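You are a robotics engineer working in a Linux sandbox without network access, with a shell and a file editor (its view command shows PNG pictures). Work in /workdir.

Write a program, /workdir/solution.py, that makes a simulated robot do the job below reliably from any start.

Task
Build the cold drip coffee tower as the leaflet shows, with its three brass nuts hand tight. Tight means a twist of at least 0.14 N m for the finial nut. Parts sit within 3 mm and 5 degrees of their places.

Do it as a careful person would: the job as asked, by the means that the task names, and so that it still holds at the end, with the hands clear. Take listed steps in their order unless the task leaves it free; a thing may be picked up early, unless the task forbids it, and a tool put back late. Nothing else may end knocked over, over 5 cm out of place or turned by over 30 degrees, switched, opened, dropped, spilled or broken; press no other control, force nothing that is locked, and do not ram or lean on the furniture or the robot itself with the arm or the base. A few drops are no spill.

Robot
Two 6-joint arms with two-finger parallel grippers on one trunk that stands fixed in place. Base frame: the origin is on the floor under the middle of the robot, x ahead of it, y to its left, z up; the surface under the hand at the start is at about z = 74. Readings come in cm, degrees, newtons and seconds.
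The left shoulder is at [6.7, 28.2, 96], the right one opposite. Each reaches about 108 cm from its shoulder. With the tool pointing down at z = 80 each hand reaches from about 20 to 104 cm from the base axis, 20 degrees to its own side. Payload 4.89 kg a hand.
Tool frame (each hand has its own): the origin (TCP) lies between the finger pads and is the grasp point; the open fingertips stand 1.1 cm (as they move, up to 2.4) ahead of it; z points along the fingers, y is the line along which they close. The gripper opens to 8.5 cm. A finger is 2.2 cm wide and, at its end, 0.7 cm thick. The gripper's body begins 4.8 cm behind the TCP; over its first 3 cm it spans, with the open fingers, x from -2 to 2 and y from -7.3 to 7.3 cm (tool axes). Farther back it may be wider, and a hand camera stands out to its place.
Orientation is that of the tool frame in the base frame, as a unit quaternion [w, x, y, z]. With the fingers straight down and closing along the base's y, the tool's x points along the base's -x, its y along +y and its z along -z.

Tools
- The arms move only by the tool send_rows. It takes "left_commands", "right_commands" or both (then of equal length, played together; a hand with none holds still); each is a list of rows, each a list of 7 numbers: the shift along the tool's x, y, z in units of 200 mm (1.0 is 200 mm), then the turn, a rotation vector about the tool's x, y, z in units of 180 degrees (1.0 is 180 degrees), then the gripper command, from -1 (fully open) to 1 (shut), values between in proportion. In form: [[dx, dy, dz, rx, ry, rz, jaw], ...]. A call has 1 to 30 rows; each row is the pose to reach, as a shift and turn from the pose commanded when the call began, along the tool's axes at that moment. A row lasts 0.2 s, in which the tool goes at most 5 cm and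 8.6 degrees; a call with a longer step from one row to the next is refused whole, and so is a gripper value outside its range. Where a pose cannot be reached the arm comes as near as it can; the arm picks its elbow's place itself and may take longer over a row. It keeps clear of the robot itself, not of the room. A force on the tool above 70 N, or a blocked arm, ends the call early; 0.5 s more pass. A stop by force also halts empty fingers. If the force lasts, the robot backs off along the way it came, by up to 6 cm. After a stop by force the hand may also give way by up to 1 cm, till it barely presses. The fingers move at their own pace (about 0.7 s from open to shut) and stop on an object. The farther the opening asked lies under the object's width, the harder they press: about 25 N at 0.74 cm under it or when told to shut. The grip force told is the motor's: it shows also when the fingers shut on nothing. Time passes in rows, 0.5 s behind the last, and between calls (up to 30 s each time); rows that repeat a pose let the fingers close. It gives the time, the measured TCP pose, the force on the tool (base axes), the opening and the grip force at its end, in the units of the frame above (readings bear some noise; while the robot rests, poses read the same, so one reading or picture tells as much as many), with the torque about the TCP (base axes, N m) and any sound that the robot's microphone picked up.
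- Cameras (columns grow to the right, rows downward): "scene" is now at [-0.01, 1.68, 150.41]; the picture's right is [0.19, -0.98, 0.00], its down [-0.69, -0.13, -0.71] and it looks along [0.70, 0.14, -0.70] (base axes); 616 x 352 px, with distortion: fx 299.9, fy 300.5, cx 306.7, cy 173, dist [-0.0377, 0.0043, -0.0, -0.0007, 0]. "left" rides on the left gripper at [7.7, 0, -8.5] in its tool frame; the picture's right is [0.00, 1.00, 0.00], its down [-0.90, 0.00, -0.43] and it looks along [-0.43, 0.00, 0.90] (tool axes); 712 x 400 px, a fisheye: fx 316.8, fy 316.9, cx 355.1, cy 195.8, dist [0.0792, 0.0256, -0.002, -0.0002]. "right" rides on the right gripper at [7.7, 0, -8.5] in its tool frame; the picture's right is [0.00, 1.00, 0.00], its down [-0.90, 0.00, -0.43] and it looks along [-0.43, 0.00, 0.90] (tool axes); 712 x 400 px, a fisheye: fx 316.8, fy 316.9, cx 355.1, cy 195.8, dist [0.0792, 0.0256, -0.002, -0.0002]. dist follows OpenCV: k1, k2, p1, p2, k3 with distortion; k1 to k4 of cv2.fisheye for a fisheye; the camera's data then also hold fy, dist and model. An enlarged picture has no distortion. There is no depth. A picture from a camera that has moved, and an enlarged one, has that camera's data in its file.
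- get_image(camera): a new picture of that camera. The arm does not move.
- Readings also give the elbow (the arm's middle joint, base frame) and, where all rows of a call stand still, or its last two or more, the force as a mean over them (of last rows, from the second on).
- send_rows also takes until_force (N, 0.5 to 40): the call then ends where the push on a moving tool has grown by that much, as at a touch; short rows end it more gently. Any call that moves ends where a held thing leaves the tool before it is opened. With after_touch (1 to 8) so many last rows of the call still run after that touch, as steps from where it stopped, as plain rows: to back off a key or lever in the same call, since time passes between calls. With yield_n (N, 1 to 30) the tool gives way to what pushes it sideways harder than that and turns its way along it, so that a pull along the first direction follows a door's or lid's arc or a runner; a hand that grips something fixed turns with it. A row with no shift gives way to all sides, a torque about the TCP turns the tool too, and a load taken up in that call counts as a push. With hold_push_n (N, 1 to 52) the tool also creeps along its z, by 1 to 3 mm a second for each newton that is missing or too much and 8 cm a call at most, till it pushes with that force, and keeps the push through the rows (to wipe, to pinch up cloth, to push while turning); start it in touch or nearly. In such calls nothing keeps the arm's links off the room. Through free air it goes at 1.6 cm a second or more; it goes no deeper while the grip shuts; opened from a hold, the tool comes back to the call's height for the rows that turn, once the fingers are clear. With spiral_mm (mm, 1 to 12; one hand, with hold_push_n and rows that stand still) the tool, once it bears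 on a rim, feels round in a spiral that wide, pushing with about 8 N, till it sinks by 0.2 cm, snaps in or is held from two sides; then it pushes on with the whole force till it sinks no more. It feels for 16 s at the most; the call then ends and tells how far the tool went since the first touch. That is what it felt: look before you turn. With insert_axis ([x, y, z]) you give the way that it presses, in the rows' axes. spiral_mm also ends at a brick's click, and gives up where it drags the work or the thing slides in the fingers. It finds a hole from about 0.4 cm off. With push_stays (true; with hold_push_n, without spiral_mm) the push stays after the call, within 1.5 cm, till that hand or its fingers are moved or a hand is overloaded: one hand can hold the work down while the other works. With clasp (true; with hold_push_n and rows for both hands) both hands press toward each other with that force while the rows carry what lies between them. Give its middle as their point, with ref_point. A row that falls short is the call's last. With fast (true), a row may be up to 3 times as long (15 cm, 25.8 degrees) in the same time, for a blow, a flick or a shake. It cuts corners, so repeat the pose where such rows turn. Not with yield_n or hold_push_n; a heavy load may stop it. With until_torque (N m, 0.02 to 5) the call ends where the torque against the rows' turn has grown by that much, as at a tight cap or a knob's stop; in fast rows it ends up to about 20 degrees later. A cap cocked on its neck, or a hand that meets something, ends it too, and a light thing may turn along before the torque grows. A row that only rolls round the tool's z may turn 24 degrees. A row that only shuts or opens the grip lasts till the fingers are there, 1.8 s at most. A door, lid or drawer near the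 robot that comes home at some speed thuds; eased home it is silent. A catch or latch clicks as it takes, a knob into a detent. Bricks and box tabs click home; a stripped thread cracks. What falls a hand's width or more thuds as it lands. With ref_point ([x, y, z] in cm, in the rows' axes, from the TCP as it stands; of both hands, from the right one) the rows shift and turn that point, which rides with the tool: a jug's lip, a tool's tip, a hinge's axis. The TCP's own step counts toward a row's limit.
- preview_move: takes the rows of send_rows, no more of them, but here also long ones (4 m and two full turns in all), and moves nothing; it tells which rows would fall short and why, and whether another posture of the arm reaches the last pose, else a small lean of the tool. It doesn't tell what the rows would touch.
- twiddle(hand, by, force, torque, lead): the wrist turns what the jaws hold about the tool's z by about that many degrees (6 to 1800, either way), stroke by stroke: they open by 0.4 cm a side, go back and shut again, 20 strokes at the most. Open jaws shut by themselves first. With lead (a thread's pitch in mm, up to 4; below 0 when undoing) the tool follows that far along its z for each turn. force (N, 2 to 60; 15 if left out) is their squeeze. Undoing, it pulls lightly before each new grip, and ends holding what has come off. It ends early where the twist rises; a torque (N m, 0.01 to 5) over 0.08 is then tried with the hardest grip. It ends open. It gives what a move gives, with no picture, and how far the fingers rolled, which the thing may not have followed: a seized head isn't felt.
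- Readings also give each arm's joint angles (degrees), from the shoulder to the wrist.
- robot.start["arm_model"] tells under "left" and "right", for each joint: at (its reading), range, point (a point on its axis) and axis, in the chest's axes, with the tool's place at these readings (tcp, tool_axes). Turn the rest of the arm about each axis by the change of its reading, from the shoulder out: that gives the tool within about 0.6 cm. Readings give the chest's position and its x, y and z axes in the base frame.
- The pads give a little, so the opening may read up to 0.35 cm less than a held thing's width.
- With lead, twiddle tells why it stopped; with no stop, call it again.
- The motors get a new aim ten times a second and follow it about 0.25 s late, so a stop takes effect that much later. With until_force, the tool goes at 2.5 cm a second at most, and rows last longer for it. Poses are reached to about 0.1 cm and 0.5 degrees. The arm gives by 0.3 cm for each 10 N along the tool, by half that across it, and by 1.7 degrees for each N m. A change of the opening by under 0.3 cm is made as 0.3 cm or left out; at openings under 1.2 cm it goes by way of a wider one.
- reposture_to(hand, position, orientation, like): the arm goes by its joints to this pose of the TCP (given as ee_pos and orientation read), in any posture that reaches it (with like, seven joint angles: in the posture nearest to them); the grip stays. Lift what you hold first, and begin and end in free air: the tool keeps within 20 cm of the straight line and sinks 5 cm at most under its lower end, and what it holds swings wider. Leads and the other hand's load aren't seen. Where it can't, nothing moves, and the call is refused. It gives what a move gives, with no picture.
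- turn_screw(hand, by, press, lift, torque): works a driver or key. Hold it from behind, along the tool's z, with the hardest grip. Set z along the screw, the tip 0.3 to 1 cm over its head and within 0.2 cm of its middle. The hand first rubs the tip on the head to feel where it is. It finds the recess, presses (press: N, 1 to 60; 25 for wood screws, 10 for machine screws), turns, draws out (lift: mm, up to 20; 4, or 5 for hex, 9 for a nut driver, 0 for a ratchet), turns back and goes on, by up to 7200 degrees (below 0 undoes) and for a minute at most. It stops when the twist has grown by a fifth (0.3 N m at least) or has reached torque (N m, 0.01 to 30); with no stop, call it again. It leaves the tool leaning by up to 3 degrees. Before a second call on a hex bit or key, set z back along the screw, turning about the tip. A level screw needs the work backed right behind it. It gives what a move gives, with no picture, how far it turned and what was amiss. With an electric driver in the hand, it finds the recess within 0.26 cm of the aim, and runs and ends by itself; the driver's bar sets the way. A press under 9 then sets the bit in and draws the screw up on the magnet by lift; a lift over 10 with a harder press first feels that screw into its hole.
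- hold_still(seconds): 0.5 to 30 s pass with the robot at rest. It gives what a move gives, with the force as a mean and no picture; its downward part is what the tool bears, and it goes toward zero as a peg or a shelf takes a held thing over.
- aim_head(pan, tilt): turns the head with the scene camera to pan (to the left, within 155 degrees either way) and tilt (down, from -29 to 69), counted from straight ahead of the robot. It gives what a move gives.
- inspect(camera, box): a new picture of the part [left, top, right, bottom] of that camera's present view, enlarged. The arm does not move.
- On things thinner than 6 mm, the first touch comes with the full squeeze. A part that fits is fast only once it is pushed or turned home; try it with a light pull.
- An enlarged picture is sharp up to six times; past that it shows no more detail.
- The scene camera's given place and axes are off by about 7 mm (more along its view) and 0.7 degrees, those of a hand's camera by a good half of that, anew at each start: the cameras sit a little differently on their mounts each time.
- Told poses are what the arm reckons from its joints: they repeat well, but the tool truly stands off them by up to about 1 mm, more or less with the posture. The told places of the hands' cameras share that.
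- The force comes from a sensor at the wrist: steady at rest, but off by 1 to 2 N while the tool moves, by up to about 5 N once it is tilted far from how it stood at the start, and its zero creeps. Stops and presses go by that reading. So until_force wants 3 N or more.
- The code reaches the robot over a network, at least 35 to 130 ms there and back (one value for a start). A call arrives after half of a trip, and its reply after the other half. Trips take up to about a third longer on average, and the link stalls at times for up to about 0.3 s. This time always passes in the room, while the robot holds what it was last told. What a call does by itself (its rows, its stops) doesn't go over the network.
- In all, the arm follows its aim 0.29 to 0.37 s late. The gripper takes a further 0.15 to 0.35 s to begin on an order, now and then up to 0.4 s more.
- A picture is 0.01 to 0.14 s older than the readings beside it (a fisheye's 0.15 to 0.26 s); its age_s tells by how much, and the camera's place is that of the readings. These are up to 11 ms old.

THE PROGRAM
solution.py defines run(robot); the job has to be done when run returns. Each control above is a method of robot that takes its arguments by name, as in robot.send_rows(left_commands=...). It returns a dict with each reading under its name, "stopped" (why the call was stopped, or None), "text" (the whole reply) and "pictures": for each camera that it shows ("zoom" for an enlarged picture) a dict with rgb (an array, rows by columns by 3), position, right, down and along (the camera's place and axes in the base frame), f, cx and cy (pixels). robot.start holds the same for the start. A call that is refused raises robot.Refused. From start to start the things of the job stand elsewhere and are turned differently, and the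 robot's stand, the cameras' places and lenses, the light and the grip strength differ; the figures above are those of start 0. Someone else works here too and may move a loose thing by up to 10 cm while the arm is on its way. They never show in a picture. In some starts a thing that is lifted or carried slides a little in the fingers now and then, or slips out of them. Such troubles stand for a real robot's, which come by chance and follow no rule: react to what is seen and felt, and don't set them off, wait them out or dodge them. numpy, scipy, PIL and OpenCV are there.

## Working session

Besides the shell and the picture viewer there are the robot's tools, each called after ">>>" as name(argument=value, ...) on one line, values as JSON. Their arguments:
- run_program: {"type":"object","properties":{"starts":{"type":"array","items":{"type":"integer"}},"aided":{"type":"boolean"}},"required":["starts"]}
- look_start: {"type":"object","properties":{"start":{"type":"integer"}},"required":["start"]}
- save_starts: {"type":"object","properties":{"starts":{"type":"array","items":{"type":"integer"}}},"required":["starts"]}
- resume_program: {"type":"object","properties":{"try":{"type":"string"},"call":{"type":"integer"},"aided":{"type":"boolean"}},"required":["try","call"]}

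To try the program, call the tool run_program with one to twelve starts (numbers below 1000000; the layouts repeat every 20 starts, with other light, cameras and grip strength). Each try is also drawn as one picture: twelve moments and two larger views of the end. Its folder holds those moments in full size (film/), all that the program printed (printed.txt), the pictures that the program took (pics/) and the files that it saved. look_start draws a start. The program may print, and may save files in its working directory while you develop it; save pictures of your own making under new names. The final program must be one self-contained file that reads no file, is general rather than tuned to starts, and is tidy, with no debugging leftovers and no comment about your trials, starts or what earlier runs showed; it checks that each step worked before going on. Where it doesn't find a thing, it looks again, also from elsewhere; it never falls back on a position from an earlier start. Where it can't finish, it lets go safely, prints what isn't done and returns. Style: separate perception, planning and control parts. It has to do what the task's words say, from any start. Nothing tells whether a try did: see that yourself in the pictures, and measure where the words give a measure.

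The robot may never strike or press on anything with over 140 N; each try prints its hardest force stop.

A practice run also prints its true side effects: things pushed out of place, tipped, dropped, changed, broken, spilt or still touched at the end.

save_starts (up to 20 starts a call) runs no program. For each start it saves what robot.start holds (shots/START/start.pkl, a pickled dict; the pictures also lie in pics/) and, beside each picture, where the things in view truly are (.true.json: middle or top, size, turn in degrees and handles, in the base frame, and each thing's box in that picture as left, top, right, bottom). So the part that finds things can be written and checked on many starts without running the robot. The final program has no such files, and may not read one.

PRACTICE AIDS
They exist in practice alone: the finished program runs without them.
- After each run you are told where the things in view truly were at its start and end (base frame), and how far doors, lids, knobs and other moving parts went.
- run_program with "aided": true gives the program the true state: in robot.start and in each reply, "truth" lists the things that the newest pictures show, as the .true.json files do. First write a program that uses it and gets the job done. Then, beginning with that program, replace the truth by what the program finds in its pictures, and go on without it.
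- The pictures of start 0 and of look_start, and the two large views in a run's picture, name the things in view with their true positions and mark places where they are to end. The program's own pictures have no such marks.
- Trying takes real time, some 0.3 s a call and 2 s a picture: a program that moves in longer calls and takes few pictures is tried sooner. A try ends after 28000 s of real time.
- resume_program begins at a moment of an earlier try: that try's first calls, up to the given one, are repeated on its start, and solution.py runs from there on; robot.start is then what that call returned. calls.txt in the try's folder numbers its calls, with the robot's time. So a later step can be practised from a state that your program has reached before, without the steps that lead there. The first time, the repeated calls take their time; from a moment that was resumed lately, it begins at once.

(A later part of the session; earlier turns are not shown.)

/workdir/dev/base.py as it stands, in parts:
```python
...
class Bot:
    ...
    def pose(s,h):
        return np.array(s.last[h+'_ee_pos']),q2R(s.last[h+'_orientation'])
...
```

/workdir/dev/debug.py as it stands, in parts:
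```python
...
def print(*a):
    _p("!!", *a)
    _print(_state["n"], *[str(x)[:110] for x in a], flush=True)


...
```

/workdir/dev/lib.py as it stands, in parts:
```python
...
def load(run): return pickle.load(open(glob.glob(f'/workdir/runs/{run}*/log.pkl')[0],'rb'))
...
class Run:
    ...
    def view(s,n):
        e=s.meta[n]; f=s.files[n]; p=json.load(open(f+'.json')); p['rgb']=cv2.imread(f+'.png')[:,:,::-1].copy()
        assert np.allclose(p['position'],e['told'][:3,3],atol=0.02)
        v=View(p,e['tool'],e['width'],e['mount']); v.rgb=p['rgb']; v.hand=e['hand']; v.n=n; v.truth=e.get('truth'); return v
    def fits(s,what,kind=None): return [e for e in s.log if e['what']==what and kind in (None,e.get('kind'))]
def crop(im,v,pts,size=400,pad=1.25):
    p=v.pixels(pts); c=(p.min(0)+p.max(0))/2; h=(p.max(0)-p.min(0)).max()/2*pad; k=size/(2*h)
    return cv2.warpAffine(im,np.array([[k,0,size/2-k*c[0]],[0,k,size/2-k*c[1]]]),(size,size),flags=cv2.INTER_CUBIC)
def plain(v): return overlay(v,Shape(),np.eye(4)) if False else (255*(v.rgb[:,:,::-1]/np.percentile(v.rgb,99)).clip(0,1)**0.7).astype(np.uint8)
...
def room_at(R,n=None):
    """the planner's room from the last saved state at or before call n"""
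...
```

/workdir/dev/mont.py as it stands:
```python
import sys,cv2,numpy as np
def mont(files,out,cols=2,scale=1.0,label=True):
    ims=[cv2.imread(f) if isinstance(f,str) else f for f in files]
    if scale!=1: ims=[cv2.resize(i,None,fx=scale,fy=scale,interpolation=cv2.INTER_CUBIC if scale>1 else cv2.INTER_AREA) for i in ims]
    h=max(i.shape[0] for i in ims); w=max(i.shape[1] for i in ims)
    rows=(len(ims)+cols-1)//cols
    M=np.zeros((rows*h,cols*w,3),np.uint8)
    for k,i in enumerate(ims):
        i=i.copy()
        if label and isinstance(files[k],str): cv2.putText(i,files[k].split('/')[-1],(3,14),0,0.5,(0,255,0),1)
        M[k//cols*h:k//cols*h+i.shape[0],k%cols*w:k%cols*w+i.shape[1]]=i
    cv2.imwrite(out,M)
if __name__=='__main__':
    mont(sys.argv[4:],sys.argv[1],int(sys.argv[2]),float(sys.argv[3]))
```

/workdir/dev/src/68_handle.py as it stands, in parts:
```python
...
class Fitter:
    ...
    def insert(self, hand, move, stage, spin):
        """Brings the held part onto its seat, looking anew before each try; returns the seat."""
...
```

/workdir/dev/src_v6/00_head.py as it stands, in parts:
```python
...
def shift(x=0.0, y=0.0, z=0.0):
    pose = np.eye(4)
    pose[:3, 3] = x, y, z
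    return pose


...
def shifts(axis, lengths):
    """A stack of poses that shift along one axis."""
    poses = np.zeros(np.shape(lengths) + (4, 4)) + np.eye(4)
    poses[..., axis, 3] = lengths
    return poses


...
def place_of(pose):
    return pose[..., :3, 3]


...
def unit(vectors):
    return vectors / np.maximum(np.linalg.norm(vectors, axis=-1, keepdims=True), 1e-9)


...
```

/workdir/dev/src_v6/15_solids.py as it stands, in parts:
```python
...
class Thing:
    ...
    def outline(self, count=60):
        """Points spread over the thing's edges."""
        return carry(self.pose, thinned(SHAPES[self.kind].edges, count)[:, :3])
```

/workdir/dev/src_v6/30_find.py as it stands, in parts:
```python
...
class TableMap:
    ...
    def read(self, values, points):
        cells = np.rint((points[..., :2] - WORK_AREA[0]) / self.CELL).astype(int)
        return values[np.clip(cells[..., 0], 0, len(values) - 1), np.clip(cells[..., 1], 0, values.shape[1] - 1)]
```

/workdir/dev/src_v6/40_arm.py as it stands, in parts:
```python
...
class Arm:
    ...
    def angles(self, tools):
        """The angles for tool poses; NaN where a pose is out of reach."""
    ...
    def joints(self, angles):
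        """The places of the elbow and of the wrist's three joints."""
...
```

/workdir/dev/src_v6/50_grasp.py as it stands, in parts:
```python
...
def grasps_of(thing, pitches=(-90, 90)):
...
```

```bash
cd /workdir; cat dev/src/30_find.py dev/src/35_measure.py
```

```text
LARGE_STOCK = ("foot", "full rack", "shelf", "shelf")
SMALL_STOCK = ("carafe", "funnel", "filter holder", "filter disc", "barrel", "spreader", "nut", "nut", "nut",
               "valve", "water glass", "lid")
REST_HEIGHT = 1.4
WORK_AREA = (np.array([52.0, -62.0]), np.array([124.0, 84.0]))
LEAST_SCORE = 0.13


def pose_grid(xs, ys, z=0.0):
    return (shifts(0, xs)[:, None] @ shifts(1, ys)) @ shift(z=z)


def in_batches(function, poses, size=4000):
    return np.concatenate([function(poses[k:k + size]) for k in range(0, len(poses), size)])


def summits(scores, width, least):
    """Where a map is highest within so many cells."""
    return (scores >= cv2.dilate(scores, np.ones((width, width)))) & (scores > least)


def alike(poses, pose, distance=1.8, angle=26):
    near = np.linalg.norm(place_of(poses) - place_of(pose), axis=-1) < distance
    return near & ((poses[..., :3, :3] * pose[:3, :3]).sum((-2, -1)) > 1 + 2 * math.cos(math.radians(angle)))


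def usual_rest(kind):
    """How a kind of thing stands over the table: a shelf lies on a rest."""
    return shift(z=REST_HEIGHT - 0.3 if kind == "shelf" else 0)


def rests_of(kind):
    """Every way in which a kind of thing may have come to rest on a flat top."""
    if kind == "shelf":
        return [usual_rest(kind), shift(z=0.2)]
    return [usual_rest(kind)] + ([on_its_side(kind)] if kind in LYING_RADIUS else [])


def guesses(view, kind, rest, area):
    """The likeliest poses of a kind of thing that rests so in an area of the table, by one picture."""
    shape, overhead = SHAPES[kind], carry(inverse(rest), (45 + rest[2, 3]) * UP[None])[0]
    turned, large = Thing(kind, rest).shows_its_yaw, kind in LARGE_STOCK
    edges, faces = thinned(seen_edges(shape, overhead), 90 if turned else 48), seen_faces(shape, overhead, 20)
    grid = pose_grid(*(np.arange(low, high, 0.6 if large else 0.3) for low, high in zip(*area)), TABLE_Z)
    view = view.at_scale(5 if large else 10, np.r_[view.eye[:2], TABLE_Z])
    worth = sample(view.clear, view.pixels(place_of(grid) + rest[2, 3] * UP)) > 0.5
    if turned and worth.any():
        colour, yaws = np.zeros(worth.shape, np.float32), np.arange(0, 360, 15 if kind in COLUMNS else 45)
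        colours = in_batches(lambda poses: view.colour_match(faces, poses)[0],
                             combined(grid[worth], turns(2, yaws)) @ rest)
        colour[worth] = colours.reshape(-1, len(yaws)).max(1)
        worth &= cv2.dilate(summits(colour, 13, 0.25).astype(np.uint8), np.ones((11, 11))) > 0
    if not worth.any():
        return []
    notch = 360 if not turned else 5 if large else 3 if kind in COLUMNS else 10
    poses = combined(grid[worth], turns(2, np.arange(0, 360, notch))) @ rest
    scores = in_batches(lambda poses: view.match(edges, faces, poses)[0], poses)
    found = []
    while len(found) < (10 if turned else 6) and scores.max() > 0.07:
        best = poses[scores.argmax()]
        found.append(Thing(kind, best, scores.max()))
        scores[alike(poses, best)] = 0
    return found


def rating(view, kind, poses, count=160):
    """How well a kind of thing fits a picture at each of some near poses, and the share in view."""
    shape, eye = SHAPES[kind], carry(inverse(poses[len(poses) // 2]), view.eye[None])[0]
    return view.match(thinned(seen_edges(shape, eye), count), seen_faces(shape, eye, count // 4), poses)


def showing(views, thing, screens):
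    """The pictures that show enough of a thing."""
    points = carry(thing.pose, thinned(SHAPES[thing.kind].faces, 20)[:, :3])
    return [view for view in views if (view.shows(points) & ~hidden(points, view.eye, screens)).mean() > 0.4]


def weighed(views, guess, slack, reach=1.0):
    """The best pose within reach of a guess by pictures that show it, each allowed to be off by the slack."""
    offsets, width = either_way(reach, 0.14), 2 * round(slack / 0.14) + 1
    poses = guess.nudged(*lattice(offsets, offsets, either_way(4 * reach * guess.shows_its_yaw, 2)).T)
    scores, weights = np.zeros(len(poses)), 0.1
    for view in views:
        score, in_view = rating(view.at_scale(10, guess.middle), guess.kind, poses)
        slackened = cv2.dilate(score.reshape(len(offsets), len(offsets), -1), np.ones((width, width)))
        scores += in_view.mean() ** 2 * (0.8 * slackened.ravel() + 0.2 * score)
        weights += in_view.mean() ** 2
    return replace(guess, pose=poses[scores.argmax()], score=scores.max() / weights)


def may_lean(thing):
    """Whether a thing may lie half on something, as a shelf does on its rest."""
    return thing.leans or thing.kind == "shelf" and not thing.built_in


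def leaning(views, thing):
    """A thing with its height and tilt fitted too."""
    views = [view for view in views if view.shows(thing.outline()).mean() > 0.5]
    if thing.score < 0.1 or not views:
        return thing
    middle = shift(*thing.middle)

    def moved(values):
        return middle @ step(values) @ inverse(middle) @ thing.pose

    windows = np.array([0.9, 0.7, 0.5, 0.35, 0.25]) * min(1, radius_of(thing.kind) * height_of(thing.kind) / 12) ** 0.5
    values, _ = adjust(lambda values: [(view, SHAPES[thing.kind], moved(values), NO_SCREENS) for view in views],
                       [0.6, 0.6, 0.8, 6, 6, 3], windows / (1 + thing.leans))
    return weighed(views, replace(thing, pose=moved(values)), 0, 0)


def tipped(views, guess):
    """The pose near a guess, at any height and tipped any way, that fits the pictures best."""
    size = max(radius_of(guess.kind), height_of(guess.kind) / 2)
    pace, middle = 0.15 + 0.04 * size, shift(*guess.middle)
    x, y, z = lattice(*[either_way(4 * pace, pace)] * 2, pace * np.arange(-2, 9)).T
    tips = [turn(*tip) for angle in np.arange(1, 5) * min(10, 50 / size) for tip in ring(angle, 0, 12)]
    found, points = [], Thing(guess.kind, np.eye(4)).outline()
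    for tip in combined(np.array([np.eye(4)] + tips), turns(2, either_way(5 * guess.shows_its_yaw, 5))):
        poses = shifts(0, x) @ shifts(1, y) @ shifts(2, z) @ middle @ tip @ inverse(middle) @ guess.pose
        poses = poses[carry(poses, points)[..., 2].min(1) > TABLE_Z - pace]
        scores = sum(rating(view.at_scale(2 / pace, guess.middle), guess.kind, poses, 60)[0] for view in views)
        found.append(Thing(guess.kind, poses[scores.argmax()], scores.max() / len(views), leans=True))
    return best_first(leaning(views, thing) for thing in best_first(found)[:3])[0]


def look_alikes(rack):
    """The poses that a full rack is easily taken for: one seat along, or the other way round."""
    poses = combined(rack.pose[None], shifts(0, np.array([-5.2, 0, 5.2])), turns(2, np.array([0, 180])))
    return [replace(rack, pose=pose) for pose in poses]


def sightings(views, kind, rest, area=WORK_AREA, slack=0.14, screens=NO_SCREENS, allowed=lambda guess: True):
    """Every place in an area where a kind of thing may rest in this way; best first."""
    def judged(guess):
        some = showing(views, guess, screens)
        return leaning(some, weighed(some, guess, 0.5)) if may_lean(guess) else weighed(some, guess, slack)

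    kept = []
    for guess in best_first(guess for view in views for guess in guesses(view, kind, rest, area)):
        if len(kept) < 16 and not any(alike(guess.pose, other.pose) for other in kept) and allowed(guess):
            kept.append(guess)
    found = best_first(map(judged, kept))
    if kind == "full rack":
        found = best_first(judged(guess) for rack in found[:3] for guess in look_alikes(rack))
    return [thing for thing in found if thing.score > LEAST_SCORE and allowed(thing)]


def screens_of(things):
    """The triangles with which things hide what is behind them."""
    return np.concatenate([NO_SCREENS] + [carry(thing.pose, SHAPES[thing.kind].triangles) for thing in things])


def has_room(thing, known):
    """Whether a thing would be borne by something, and be clear of the known things."""
    under, points = place_of(thing.footing)[None], np.r_[thing.outline(), [thing.middle]]
    borne = under[0, 2] < TABLE_Z + 1.7 or any(other.gaps(under)[0] < 0.5 for other in known)
    return borne and all(min(other.gaps(points).min(), thing.gaps(other.middle[None])[0]) > -0.6 for other in known)


def is_propped(thing, known, table):
    """Whether a tipped thing is over the table and has something to lean on."""
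    points = thing.outline(300)
    gaps = [table.gaps(points).min()] + [other.gaps(points).min() for other in known]
    return points[:, 2].min() > TABLE_Z - 0.25 and min(gaps) < 0.5


def is_known(thing, known):
    """Whether a sighting is that of another thing."""
    return any(other.gaps(thing.middle[None])[0] < -0.3 for other in known)


def best_first(things):
    return sorted(things, key=lambda thing: -thing.score)


def overlap(first, second):
    """Whether two things would have to stand in one another."""
    return min(first.gaps(second.outline(), level=True).min(), second.gaps(first.outline(), level=True).min(),
               first.gaps(second.middle[None], level=True)[0]) < -0.8


def large_things(views, slack=0.14):
    """The foot, the rack and the shelves, as far as the pictures show them."""
    found = []
    for kind in dict.fromkeys(LARGE_STOCK):
        for thing in sightings(views, kind, usual_rest(kind), slack=slack):
            wanted = sum(other.kind == kind for other in found) < LARGE_STOCK.count(kind)
            if wanted and not any(overlap(thing, other) for other in found):
                found.append(thing)
    return found


def small_things(views, known):
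    """Shares out the likely places among the round parts, clear of the known things."""
    places, kinds = [], SMALL_STOCK
    for thing in best_first(thing for kind in set(kinds) for thing in sightings(views, kind, usual_rest(kind))):
        if not any(overlap(thing, other) for other in known):
            place = next((place for place in places if overlap(next(iter(place.values())), thing)), None)
            if place is None:
                places.append({thing.kind: thing})
            else:
                place.setdefault(thing.kind, thing)
    scores = np.array([[place[kind].score if kind in place else 0 for place in places] for kind in kinds])
    return [places[j][kinds[i]] for i, j in zip(*linear_sum_assignment(-scores)) if scores[i, j]]


def strayed(views, kind, known, table, area, perches):
    """Where in an area a thing that was moved or has fallen may be; best first.

    It may rest on the table, on a flat top or near one of some perches, and it may lean on something.
    """
    floors, screens, found = [(0.0, area)], screens_of(known), []
    for other in known:
        corners = other.outline()[:, :2]
        low, high = np.maximum(corners.min(0), area[0]), np.minimum(corners.max(0), area[1])
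        if other.kind in FLAT_TOPS and (low < high).all():
            floors.append((other.pose[2, 3] + FLAT_TOPS[other.kind] - TABLE_Z, (low, high)))
    for (height, floor), rest in itertools.product(floors, rests_of(kind)):
        found += sightings(views, kind, shift(z=height) @ rest, floor, screens=screens,
                           allowed=lambda guess: has_room(guess, known))
    for perch in perches:
        floor = perch[:2, 3] - 0.8 * radius_of(kind), perch[:2, 3] + 0.8 * radius_of(kind)
        found += sightings(views, kind, shift(z=perch[2, 3] - TABLE_Z), floor, screens=screens)
    found = [thing for thing in found if not is_known(thing, known) and showing(views, thing, screens)]
    for guess in best_first(found)[:4]:
        thing = tipped(showing(views, guess, screens), guess)
        if is_propped(thing, known, table) and not is_known(thing, known):
            found.append(replace(thing, score=0.87 * thing.score))
    return best_first(found)


def parts_of(thing):
    """The rack and the columns of a full rack; any other thing is its own only part."""
    if thing.kind != "full rack":
        return [thing]
    return [Thing("rack", thing.pose)] + [Thing(kind, thing.pose @ seat) for kind, seat in RACK_SEATS]


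class TableMap:
    """Where the table top is, and where low clutter such as the shelves' rests lies on it."""

    CELL = 0.4

    def __init__(self, views, things):
        self.points = place_of(pose_grid(*(np.arange(a, b, self.CELL) for a, b in zip(*WORK_AREA)), TABLE_Z))
        plain, wooden, other = sum(self.votes(view, things) for view in views)
        bare = cv2.morphologyEx((plain > wooden + other).astype(np.uint8), cv2.MORPH_OPEN, np.ones((5, 5)))
        _, labels, stats, _ = cv2.connectedComponentsWithStats(bare)
        wide = np.isin(labels, 1 + np.flatnonzero(stats[1:, cv2.CC_STAT_AREA] > 1500))
        self.top = cv2.fillConvexPoly(np.zeros_like(bare), cv2.convexHull(cv2.findNonZero(wide.astype(np.uint8))), 1)
        self.inside = self.distances(self.top == 0)
        self.clutter = cv2.morphologyEx(((wooden > plain) & (self.inside > 0.8)).astype(np.uint8),
                                        cv2.MORPH_OPEN, np.ones((2, 2))) > 0
        self.from_clutter = self.distances(self.clutter)

    def votes(self, view, things):
        open_view = view.clear.copy()
        for thing in things:
            hull = cv2.convexHull(view.pixels(thing.outline(300)).astype(np.int32))
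            cv2.fillConvexPoly(open_view, hull, 0)
            cv2.polylines(open_view, [hull], True, 0, round(view.scale_at(place_of(thing.pose))))
        pixels = view.pixels(self.points)
        light, red, blue = np.moveaxis(sample(view.tones, pixels), -1, 0)
        plain, wooden = (light > -0.7) & (np.abs(red) < 0.07) & (np.abs(blue) < 0.1), red - blue > 0.25
        return np.array([plain, wooden, ~plain & ~wooden]) * (sample(open_view, pixels) > 0.5).astype(int)

    def distances(self, cells):
        return np.minimum(cv2.distanceTransform((~cells).astype(np.uint8), cv2.DIST_L2, 5), 999) * self.CELL

    def add_clutter(self, thing):
        """Counts the place of a shelf as taken by the rest that it hid."""
        self.clutter |= thing.gaps(self.points, level=True) < -0.5
        self.from_clutter = self.distances(self.clutter)

    def revise(self, views, things, found):
        """Brings the clutter up to date round a thing that was found; a place is bare if one picture shows it so."""
        plain, wooden = (sum(self.votes(view, masked)[row] for view in views)
                         for row, masked in enumerate((things, things + [found])))
        self.clutter = (self.clutter | (wooden > 1)) & (plain == 0)
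        self.from_clutter = self.distances(self.clutter)

    def gaps(self, points):
        """How far points are from the clutter."""
        return np.hypot(self.read(self.from_clutter, points), np.maximum(points[..., 2] - TABLE_Z - REST_HEIGHT, 0))

    def read(self, values, points):
        cells = np.rint((points[..., :2] - WORK_AREA[0]) / self.CELL).astype(int)
        return values[np.clip(cells[..., 0], 0, len(values) - 1), np.clip(cells[..., 1], 0, values.shape[1] - 1)]


def edge_scores(view, kind, likely, poses, scale, screens=NO_SCREENS):
    """How well a kind of thing's edges fit a picture at some poses near a likely one."""
    back = inverse(likely)
    edges = seen_edges(SHAPES[kind], carry(back, view.eye[None])[0], carry(back, screens))
    edges = thinned(edges[view.shows(carry(likely, edges[:, :3]))], 240)
    if len(edges) < 10:
        return np.zeros(len(poses))
    small = view.at_scale(scale, place_of(likely))
    return in_batches(lambda some: small.edge_match(edges, some), poses)


def best_nudge(view, thing, screens, reach, pace, yaws):
    """The thing, shifted on the level and turned to where its edges fit best."""
    x, y, yaw = lattice(either_way(reach, pace), either_way(reach, pace), yaws if thing.shows_its_yaw else [0]).T
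    poses = thing.nudged(x, y, yaw)
    scores = edge_scores(view, thing.kind, thing.pose, poses, 1.5 / pace, screens)
    scores *= 1 - 0.15 * (x * x + y * y) / reach ** 2
    return replace(thing, pose=poses[scores.argmax()], score=scores.max())


def standing(view, thing, within, screens):
    """Where a thing that is expected within so many cm of its pose really stands."""
    seen, loose = thing, may_lean(thing)
    if within > 0.3:
        seen = best_nudge(view, seen, screens, within, 0.12, either_way(7.5, 1.5))
    seen = best_nudge(view, seen, screens, 0.25, 0.05, either_way(1.5, 0.5))
    middle = shift(*seen.middle)

    def moved(values):
        return middle @ step(values) @ inverse(middle) @ seen.pose

    spreads = [0.2, 0.2, *((0.2, 2, 2) if loose else (0.003, 0.003, 0.003)), 2 if thing.shows_its_yaw else 0.01]
    values, share = adjust(lambda values: [(view, SHAPES[thing.kind], moved(values), screens)],
                           spreads, (0.2, 0.12) * loose + (0.08, 0.05))
    return replace(thing, pose=moved(values), score=share)


def is_seated(thing, seat):
    """Whether a thing was seen level on its seat, as far as a picture can tell."""
    return apart(thing.pose, seat) < 0.6 and abs(thing.pose - seat)[2, 3] < 0.35 and tilt_of(thing.pose) < 2


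def tumbled(view, thing, screens):
    """How a small part that may have fallen any way up really rests near its pose."""
    rests = [np.eye(4), *turns(2, np.arange(0, 360, 15)) @ on_its_side(thing.kind)]
    rough = [best_nudge(view, Thing(thing.kind, thing.footing @ rest), screens, 1.2, 0.08, [0]) for rest in rests]
    return best_first(standing(view, guess, 0.35, screens) for guess in best_first(rough)[:4])[0]


def in_the_fingers(view, kind, grip):
    """How a part really sits in the fingers; grip is its expected pose in the tool's frame.

    It may sit a little aside or turned, it may have slid down, and a shelf may hang askew.
    """
    pads = view.tool @ shift(z=1.2)
    hold = inverse(pads) @ view.tool @ grip
    x, y, tilt, sunk = lattice(either_way(0.25, 0.05), either_way(0.15, 0.05), either_way(4, 1),
                               np.arange(-0.1, 2.0, 0.05)).T
    poses = shifts(2, -sunk) @ pads @ shifts(0, x) @ shifts(1, y) @ turns(1, tilt) @ hold
    odds = 1.5 * (x * x + y * y) + 0.012 * tilt ** 2 + 0.08 * np.minimum(sunk / 0.2, 1) ** 2
    scores = edge_scores(view, kind, view.tool @ grip, poses, 30) * np.exp(-odds)

    def refined(best, spreads, windows):
        slid = sunk[best] * (sunk[best] > 0.12)

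        def moved(values):
            return shift(z=values[6] - slid) @ pads @ step(values[:6]) @ hold

        values, share = adjust(lambda values: [(view, SHAPES[kind], moved(values), NO_SCREENS)], spreads, windows,
                               [x[best], y[best], 0, 0, tilt[best], 0, slid - sunk[best]])
        return Thing(kind, moved(values), share)

    snug, loose = [0.08, 0.08, 0.01, 0.2, 0.8, 0.4, 0.05], [0.3, 0.1, 0.01, 2, 5, 2, 0.3]
    in_place = np.argmax(scores * (sunk < 0.12))
    others = [refined(scores.argmax(), snug, (0.08, 0.05))]
    if kind == "shelf":
        others += [refined(best, loose, (0.7, 0.5, 0.3, 0.2, 0.12, 0.08, 0.05)) for best in (in_place, scores.argmax())]
    plain, other = refined(in_place, snug, (0.08, 0.05)), best_first(others)[0]
    return other if other.score > plain.score + 0.06 else plain


def camera_mount(views, foot, windows):
    """How a hand's camera sits off its told place, from its views of the foot; and the foot."""
    def mount(values):
        return shift(*CAMERA_PLACE) @ step(values[:6]) @ shift(*-CAMERA_PLACE)

    def scene(values):
        for view in views:
            view.remount(mount(values))
        return [(view, SHAPES["foot"], foot.pose @ step(values[6:]), NO_SCREENS) for view in views]

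    values, share = adjust(scene, [0.4, 0.4, 0.4, 0.5, 0.5, 0.5, 1, 1, 0.03, 0.03, 0.03, 3], windows)
    return mount(values), Thing("foot", foot.pose @ step(values[6:]), share)
```

```bash
cd /workdir; python - <<'E'
import sys; sys.path.insert(0,'/workdir/dev')
from lib import *
R=Run(37,52)
P=Thing('filter holder',shift(85.8,29.9,74))
ims=[crop(plain(v),v,P.outline(),320,1.8) for v in (R.view(n) for n in (203,222,226,277))]
cv2.imwrite('/tmp/a.png',np.hstack(ims))
E
```

```text
(no output)
```

View /tmp/a.png

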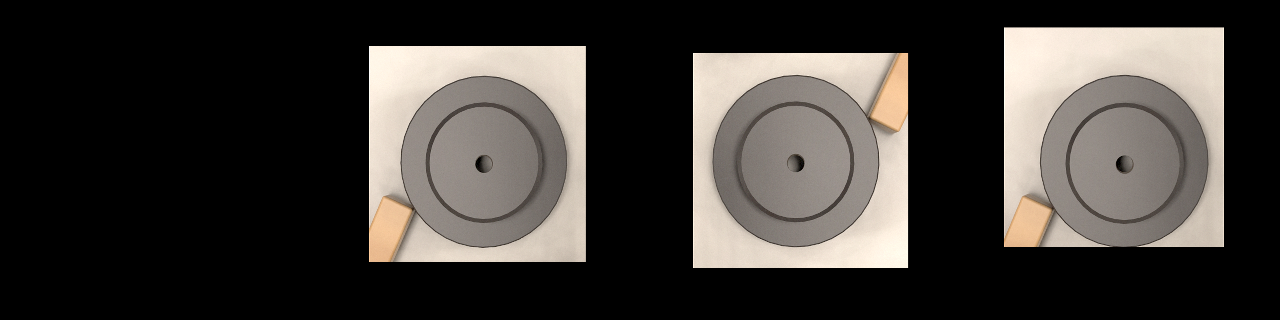

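```bash
cd /workdir; cat dev/src/40_arm.py dev/src/45_room.py; for f in 024_start27:150,160 029_start34:187,196 034_start44:371,380 034_start53:352,361; do echo == $f; sed -n ${f#*:}p runs/${f%:*}/debug.txt | cut -c1-150 | grep -v TEXT; done
```

```text
# ======================================================================================
# Planning
# ======================================================================================

class Arm:
    """One arm with its elbow up. Its angles are heading, lean, elbow, wrist pitch, swing and roll."""

    UPPER, FORE, OFFSET, WRIST, HAND = 42.5, 39.2, 13.33, 10.0, 24.2
    LOW = np.array([-75, -40, 9, -100, -65, -172])
    HIGH = np.array([75, 105, 150, 60, 65, 172])
    STEPS = np.array([1.5, 1.5, 2, 4, 4, 8])

    def __init__(self, start, hand):
        self.inward = -1 if hand == "left" else 1
        shoulder = np.array(start["arm_model"][hand]["point"][0]) @ np.array(start["chest axes"])
        self.base = shift(*(shoulder + start["chest position"]))

    def angles(self, tools):
        """The angles for tool poses; NaN where a pose is out of reach."""
        wrist = place_of(tools) - self.HAND * tools[..., :3, 2] - place_of(self.base)
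        with np.errstate(invalid="ignore"):
            out = np.sqrt(wrist[..., 0] ** 2 + wrist[..., 1] ** 2 - self.OFFSET ** 2)
            heading = np.arctan2(wrist[..., 1], wrist[..., 0]) - np.arctan2(self.inward * self.OFFSET, out)
            local = turns(2, -np.degrees(heading)) @ tools
            pitch = np.arctan2(-local[..., 0, 2], -local[..., 2, 2])
            swing = np.arcsin(np.clip(local[..., 1, 2], -1, 1))
            roll = np.arctan2(-local[..., 1, 0], local[..., 1, 1])
            x, z = out - self.WRIST * np.cos(pitch), wrist[..., 2] + self.WRIST * np.sin(pitch)
            elbow = np.arccos((x * x + z * z - self.UPPER ** 2 - self.FORE ** 2) / (2 * self.UPPER * self.FORE))
            lean = np.arctan2(x, z) - np.arctan2(self.FORE * np.sin(elbow), self.UPPER + self.FORE * np.cos(elbow))
        return np.degrees(np.stack([heading, lean, elbow, pitch, swing, roll], -1))

    def allows(self, angles):
        return ((angles >= self.LOW) & (angles <= self.HIGH)).all(-1)

    def joints(self, angles):
        """The places of the elbow and of the wrist's three joints."""
        heading, lean, elbow, pitch = np.moveaxis(np.radians(angles[..., :4]), -1, 0)
        zero = np.zeros_like(heading)
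        first = self.UPPER * np.stack([np.sin(lean), zero, np.cos(lean)], -1)
        second = first + self.FORE * np.stack([np.sin(lean + elbow), zero, np.cos(lean + elbow)], -1)
        third = second + [0, self.inward * self.OFFSET, 0]
        fourth = third + self.WRIST * np.stack([np.cos(pitch), zero, -np.sin(pitch)], -1)
        return carry(self.base @ turns(2, angles[..., 0]), np.stack([first, second, third, fourth], -2))

    def tools(self, angles):
        poses = (turns(2, angles[..., 0]) @ turns(1, angles[..., 3]) @ turns(0, angles[..., 4])
                 @ turns(2, angles[..., 5]) @ pointing_down())
        poses[..., :3, 3] = self.joints(angles)[..., 3, :] + self.HAND * poses[..., :3, 2]
        return poses

    def reaches(self, tools):
        return self.allows(self.angles(tools))

    def link_spheres(self, angles):
        """Spheres (x, y, z, radius) that fill the forearm and the wrist."""
        elbow, first, second, third = np.moveaxis(self.joints(angles), -2, 0)
        points = [elbow + (first - elbow) * share for share in (0.2, 0.4, 0.55, 0.7, 0.85, 1)]
        points = np.stack(points + [(first + second) / 2, second, third], -2)
        radii = np.broadcast_to([4.6, 4.6, 4.6, 4.6, 4.6, 5.8, 4.6, 5.8, 5.8], points.shape[:-1])
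        return np.concatenate([points, radii[..., None]], -1)

    def sweep(self, start, goal):
        """Tool poses, a finger's width apart, along the way on which every joint turns evenly."""
        first, last = self.angles(start), self.angles(goal)
        return self.tools(np.linspace(first, last, int(np.nan_to_num(np.abs(last - first) / self.STEPS).max()) + 2))

    def at_heights(self, tools, heights):
        """Each tool pose at each height, drawn toward the shoulder as far as that takes."""
        poses = np.repeat(tools[:, None], len(heights), 1)
        poses[..., 2, 3] = heights
        far = np.ones(poses.shape[:2], bool)
        for _ in range(60):
            far[far] = ~(self.angles(poses[far])[:, 2] >= self.LOW[2])
            poses[far, :2, 3] += 0.5 * unit((place_of(self.base) - place_of(poses[far]))[:, :2])
        return poses


HOMES = {"left": shift(45, 50, 110) @ pointing_down(), "right": shift(45, -50, 110) @ pointing_down()}
CEILING = TABLE_Z + 60
BLOCKED = 1e6


class Room:
    """All that an arm has to keep clear of, and the tool poses at which picking or placing has failed."""

    def __init__(self, arms):
        self.arms, self.things, self.table, self.back, self.failures = arms, [], None, None, []
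        self.ys = np.arange(-80.0, 100.0)

    def furnish(self, things, table):
        self.things = [part for thing in things for part in parts_of(thing)]
        self.table, self.back = table, np.full(len(self.ys), 98.0)
        for thing in things:
            self.extend_to(thing)

    def extend_to(self, thing):
        """Behind the farthest parts stands the leaflet; that side counts as a slope."""
        x, y, _ = thing.outline().T
        aside = np.maximum(np.maximum(y.min() - self.ys, self.ys - y.max()) - 6, 0)
        self.back = np.maximum(self.back, x.max() + 2.5 - aside)

    def of_kind(self, kind, built_in=False):
        return [thing for thing in self.things if thing.kind == kind and thing.built_in == built_in]

    def loose_parts(self):
        return [thing for thing in self.things if not thing.built_in and thing.kind not in ("foot", "rack")]

    def imagined(self, without=(), added=()):
        room = copy.copy(self)
        room.things = [thing for thing in self.things if thing not in without] + list(added)
        return room

    def gaps(self, hand, tools, opening, carried=None, target=None):
        """The free room round each sphere of an arm, its hand and the points that it carries."""
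        arm, other = self.arms[hand], HANDS[hand == "left"]
        local = hand_spheres(opening)
        if carried is not None:
            local = np.r_[local, np.c_[carried, np.full(len(carried), 0.1)]]
        links = arm.link_spheres(arm.angles(tools))
        points = np.concatenate([carry(tools, local[:, :3]), links[..., :3]], -2)
        radii = np.r_[local[:, 3], links.reshape(-1, *links.shape[-2:])[0, :, 3]]
        x, y, z = np.moveaxis(points - UP * TABLE_Z, -1, 0)
        gaps = np.minimum(z, 0.87 * (np.interp(y, self.ys, self.back) + 0.55 * z - x))
        gaps = np.minimum(gaps, self.table.gaps(points))
        for *centre, radius in self.arms[other].link_spheres(self.arms[other].angles(HOMES[other]))[3:]:
            gaps = np.minimum(gaps, np.linalg.norm(points - centre, axis=-1) - radius - 4)
        for thing in self.things:
            bulk = math.hypot(radius_of(thing.kind), height_of(thing.kind) / 2)
            near = np.linalg.norm(points - thing.middle, axis=-1) < bulk + radii + 4
            if near.any():
                doubt = 0 if thing.built_in or thing is target else 0.3
                gaps[near] = np.minimum(gaps[near], thing.gaps(points[near]) - doubt)
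        return gaps - radii

    def effort(self, hand, tools, opening, target=None):
        """A cost for each row of tool poses; infinite if one is out of reach or touches something."""
        angles = self.arms[hand].angles(tools)
        possible = self.arms[hand].allows(angles).all(-1)
        costs = np.full(possible.shape, np.inf)
        if possible.any():
            gaps = self.gaps(hand, tools[possible], opening, target=target).min(1)
            heading, _, elbow, _, swing, roll = np.moveaxis(np.abs(angles[possible]).max(1), -1, 0)
            strain = (heading / 60) ** 2 + (swing / 45) ** 2 + (roll / 170) ** 2
            strain += np.maximum(35 - angles[possible][..., 2].min(1), 0) / 10
            tight = (np.maximum(1.6 - gaps, 0) ** 2).sum(1) * 0.4
            costs[possible] = np.where(gaps.min(1) > 0.08, strain + tight, np.inf)
        return costs + 4 * sum(alike(tools[:, 0], failure) for failure in self.failures)

    def route(self, hand, start, goal, opening, carried=None):
        """Legs of tool poses, plumb and level by turns, that lead from start to goal; None if all are blocked.

        A load is carried low, and an empty hand passes above the loose parts.
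        """
        arm, ends = self.arms[hand], (start[2, 3], goal[2, 3])
        heights = np.unique(np.r_[np.arange(min(ends), CEILING, 2.0), ends])
        grid, (first, last) = arm.at_heights(arm.sweep(start, goal), heights), np.searchsorted(heights, ends)
        grid[0, first], grid[-1, last] = start, goal
        gaps = self.gaps(hand, grid, opening, carried)
        least = np.minimum(np.minimum(gaps[0, first], gaps[-1, last]), 0.1) - 0.05
        nearness = np.where((gaps > least).all(-1), 3 * (np.maximum(2.5 - gaps, 0) ** 2).sum(-1), BLOCKED)
        above = heights - TABLE_Z
        habit = 0.5 * np.maximum(14 - above, 0) if carried is None else 0.15 * above
        across = cumulative_trapezoid(1 + 3 * nearness + habit, axis=0, initial=0)
        upward = cumulative_trapezoid(1 + nearness, heights / 2, axis=1, initial=0)
        # The way is level at one height up to some step, and at a second height from there on.
        k, a, b = np.ix_(*(range(size) for size in (len(grid), len(heights), len(heights))))
        costs = (abs(upward[0, a] - upward[0, first]) + across[k, a] + abs(upward[k, b] - upward[k, a])
                 + across[-1, b] - across[k, b] + abs(upward[-1, last] - upward[-1, b])
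                 + 3 * (a != first) + 6 * (a != b) + 3 * (b != last) + 1e-4 * k)
        if not costs.min() < BLOCKED / 100:
            return None
        k, a, b = np.unravel_index(costs.argmin(), costs.shape)
        corners = [(0, first), (0, a), (k, a), (k, b), (len(grid) - 1, b), (len(grid) - 1, last)]
        return [grid[from_to(here[0], there[0]), from_to(here[1], there[1])]
                for here, there in zip(corners, corners[1:]) if here != there]

    def outlooks(self, hand, points, distance, screens=NO_SCREENS):
        """Free tool poses from which a hand's camera sees some points past its open fingers."""
        stand_off = turn(y=-12) @ shift(z=-distance) @ turn(y=12) @ shift(*-CAMERA_PLACE)
        tools = np.array([shift(*points.mean(0)) @ pointing_down(yaw, pitch) @ stand_off
                          for pitch in (-12, 8, 28, 45) for yaw in range(0, 360, 30)])
        tools = tools[carry(tools, hand_spheres(WIDE_OPEN)[:, :3])[..., 2].min(1) > TABLE_Z + 12]
        return [tool for tool in tools if self.is_free(hand, tool)
                and hidden(points, place_of(tool @ shift(*CAMERA_PLACE)), screens).mean() < 0.5]

    def is_free(self, hand, tool):
        return self.arms[hand].reaches(tool) and self.gaps(hand, tool[None], WIDE_OPEN).min() > 2.5


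def diverse(tools, count):
    """So many of the tool poses, turned as differently as can be."""
    chosen, tools = tools[:1], np.array(tools)
    while len(chosen) < min(count, len(tools)):
        nearness = np.max([np.einsum("nij,ij->n", tools[:, :3, :3], tool[:3, :3]) for tool in chosen], 0)
        chosen.append(tools[nearness.argmin()])
    return chosen
== 024_start27:150,160
   feel#258 touch off [ 0.04 -0.05  2.01] F [-0.3  0.4  0.2] T [-0.1  -0.02  0.02]
   proud 0.01 side [ 0.01 -0.04]
   see#261 studded column* at [71.02  7.72 89.  ] moved [ 0.   -0.04 -0.  ] rot [ 0.    0.   -0.67] score 0.80
[261 t=711 cpu=53] FIT studded column left pitch 15 from [ 77.22 -19.03  75.  ] to [81.32 11.08 89.  ]
   see#265 studded column at [ 77.23 -19.19  75.  ] moved [ 0.01 -0.16  0.  ] rot [-0.    0.    0.93] score 0.87
   feel#267 free off [-0.03 -0.05  0.23] F [-0.1  0.6  0.3] T [-0.08 -0.03  0.03]
   grip 0.90 -> 2.00 32N F [0.1 0.6 0.8]
   carry#270 t=745.0 [ 76. -18. 102.] [ 81.  11. 102.] [ 81.  11. 105.]
== 029_start34:187,196
   proud -0.10 side [-0.09 -0.  ]
   see#308 studded column* at [76.65 13.92 89.  ] moved [-0.05 -0.01 -0.  ] rot [-0.   -0.   -0.28] score 0.90
[308 t=816 cpu=52] FIT studded column left pitch 15 from [ 77.21 -16.27  75.  ] to [68.93 21.46 89.  ]
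   see#310 studded column at [ 77.31 -16.24  75.  ] moved [ 0.11  0.03 -0.  ] rot [ 0.   -0.   -1.21] score 0.90
   feel#312 free off [0.01 0.03 0.15] F [-1.   0.1  0.6] T [-0.04 -0.11  0.1 ]
   grip 0.90 -> 1.98 37N F [-0.9 -0.1  0.7]
   carry#316 t=842.8 [ 77. -16.  96.] [78.  3. 96.] [ 78.   3. 112.] [ 69.  22. 112.] [ 69.  22. 105.]
== 034_start44:371,380
   proud 0.08 side [0.06 0.03]
   see#635 valve* at [69.29 15.71 98.8 ] moved [ 0.07  0.01 -0.  ] rot [ 0.  0. -0.] score 0.76
[635 t=1785 cpu=66] FIT water glass left pitch 15 from [95.8 12.1 74. ] to [ 69.22  15.7  100.6 ]
   see#637 water glass at [95.82 12.24 74.  ] moved [ 0.02  0.14 -0.  ] rot [ 0.  0. -0.] score 0.50
   feel#639 free off [0.11 0.08 0.25] F [ 1.2  0.4 -0.4] T [-0.08  0.2  -0.06]
   grip 4.80 -> 5.68 43N F [-0.6  2.   5.2]
   carry#643 t=1810.2 [93. 13. 99.] [83. 13. 99.] [ 83.  13. 114.] [ 69.  16. 114.]
== 034_start53:352,361
   proud 0.06 side [-0.02  0.06]
   see#604 valve at [68.8  -4.38 74.  ] moved [ 0.    0.02 -0.  ] rot [0. 0. 0.] score 0.67
[604 t=1618 cpu=65] FIT valve left pitch -15 from [68.8  -4.38 74.  ] to [72.01 20.67 98.8 ]
   see#607 valve at [68.89 -4.48 74.  ] moved [ 0.09 -0.1  -0.  ] rot [0. 0. 0.] score 0.72
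   feel#609 free off [-0.02  0.04  0.12] F [ 1.  -0.2 -0.5] T [0.04 0.15 0.02]
   grip 3.40 -> 4.48 32N F [1.2 0.4 1. ]
   carry#613 t=1647.4 [69. -5. 93.] [73.  7. 93.] [ 73.   7. 109.] [ 72.  20. 109.] [ 72.  20. 108.]
```

```bash
cd /workdir; cat > /tmp/lean.py <<'E'
import sys; sys.path.insert(0,'/workdir/dev')
from lib import *
for run,start,n,back in ((24,27,265,0),(29,34,310,0),(34,44,637,0),(34,53,607,0),(37,54,327,0)):
    R=Run(run,start); e=R.meta[n]; 
    try: room,st=room_at(R,n)
    except Exception as x: print(run,x); continue
    fit=[f for f in R.fits('standing') if f['n']==n][-1]
    th=Thing(fit['kind'],fit['pose'])
    # grasp whose approach pose is nearest
    best=None
    for g in grasps_of(th.kind) if 'grasps_of' in globals() else []:
        pass
    calls=open(R.dir+'/calls.txt').read().split('\n')
    tool=e['tool']; 
    # the grasp: slide along z until the TCP is over the thing's axis
    d=np.linspace(0,20,201); P=place_of(tool@shifts(2,d)); k=np.linalg.norm(P[:,:2]-th.pose[:2,3],axis=1).argmin()
    T=tool@shift(z=d[k]); arm=room.arms['left']; a=arm.angles(T); J=arm.joints(a)
    print(run,start,th.kind,'tool',place_of(T),'angles',a.round(1)); print('  joints',J.round(1).tolist())
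    ax=unit(J[1]-J[0]); side=unit(J[2]-J[1]); up=np.cross(ax,side); up*=np.sign(up[2])
    for t in room.things:
        if t.built_in and t.pose[2,3]>88:
            p=t.outline(400); q=np.c_[(p-J[0])@ax,(p-J[0])@side,(p-J[0])@up]
            r=np.hypot(q[:,1],q[:,2]); r[(q[:,0]>45)]=99; i=r.argmin()
            if r[i]<8: print('    ',t.kind,q[i].round(1),r[i].round(2))
E
python /tmp/lean.py; python - <<'E'
import pickle
s=pickle.load(open('/workdir/shots/0/start.pkl','rb'))
m=s['arm_model']['left']
for k,v in m.items(): print(k,v)
E
```

```text
at [-3.08, -0.39, 0.0, 107.34, 106.96, 90.01, -2.92]
range [[-170.0, 170.0], [-95.0, 112.0], [0.0, 0.0], [2.0, 164.0], [-66.0, 273.0], [-170.0, 170.0], [-175.0, 175.0]]
point [[6.0, 42.0, 0.0], [6.74, 28.22, 0.0], [6.74, 28.22, 0.0], [5.75, 41.29, 42.5], [43.19, 43.3, 31.07], [43.87, 30.62, 31.07], [53.86, 31.16, 21.07]]
axis [[0.0, 0.0, -1.0], [-0.0538, 0.9986, 0.0], [0.0, 0.0, 0.0], [-0.0538, 0.9986, 0.0], [0.0538, -0.9986, 0.0], [0.9986, 0.0538, 0.0003], [-0.0003, -0.0001, 1.0]]
slides [False, False, False, False, False, False, False]
tcp [53.87, 31.16, 6.87]
tool_axes [[-1.0, -0.0029, -0.0003], [-0.0029, 1.0, 0.0001], [0.0003, 0.0001, -1.0]]Traceback (most recent call last):
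  File "/tmp/lean.py", line 11, in <module>
    for g in grasps_of(th.kind) if 'grasps_of' in globals() else []:
             ~~~~~~~~~^^^^^^^^^
  File "/workdir/dev/src/50_grasp.py", line 90, in grasps_of
    kind = thing.kind
           ^^^^^^^^^^
AttributeError: 'str' object has no attribute 'kind'. Did you mean: 'find'?
```

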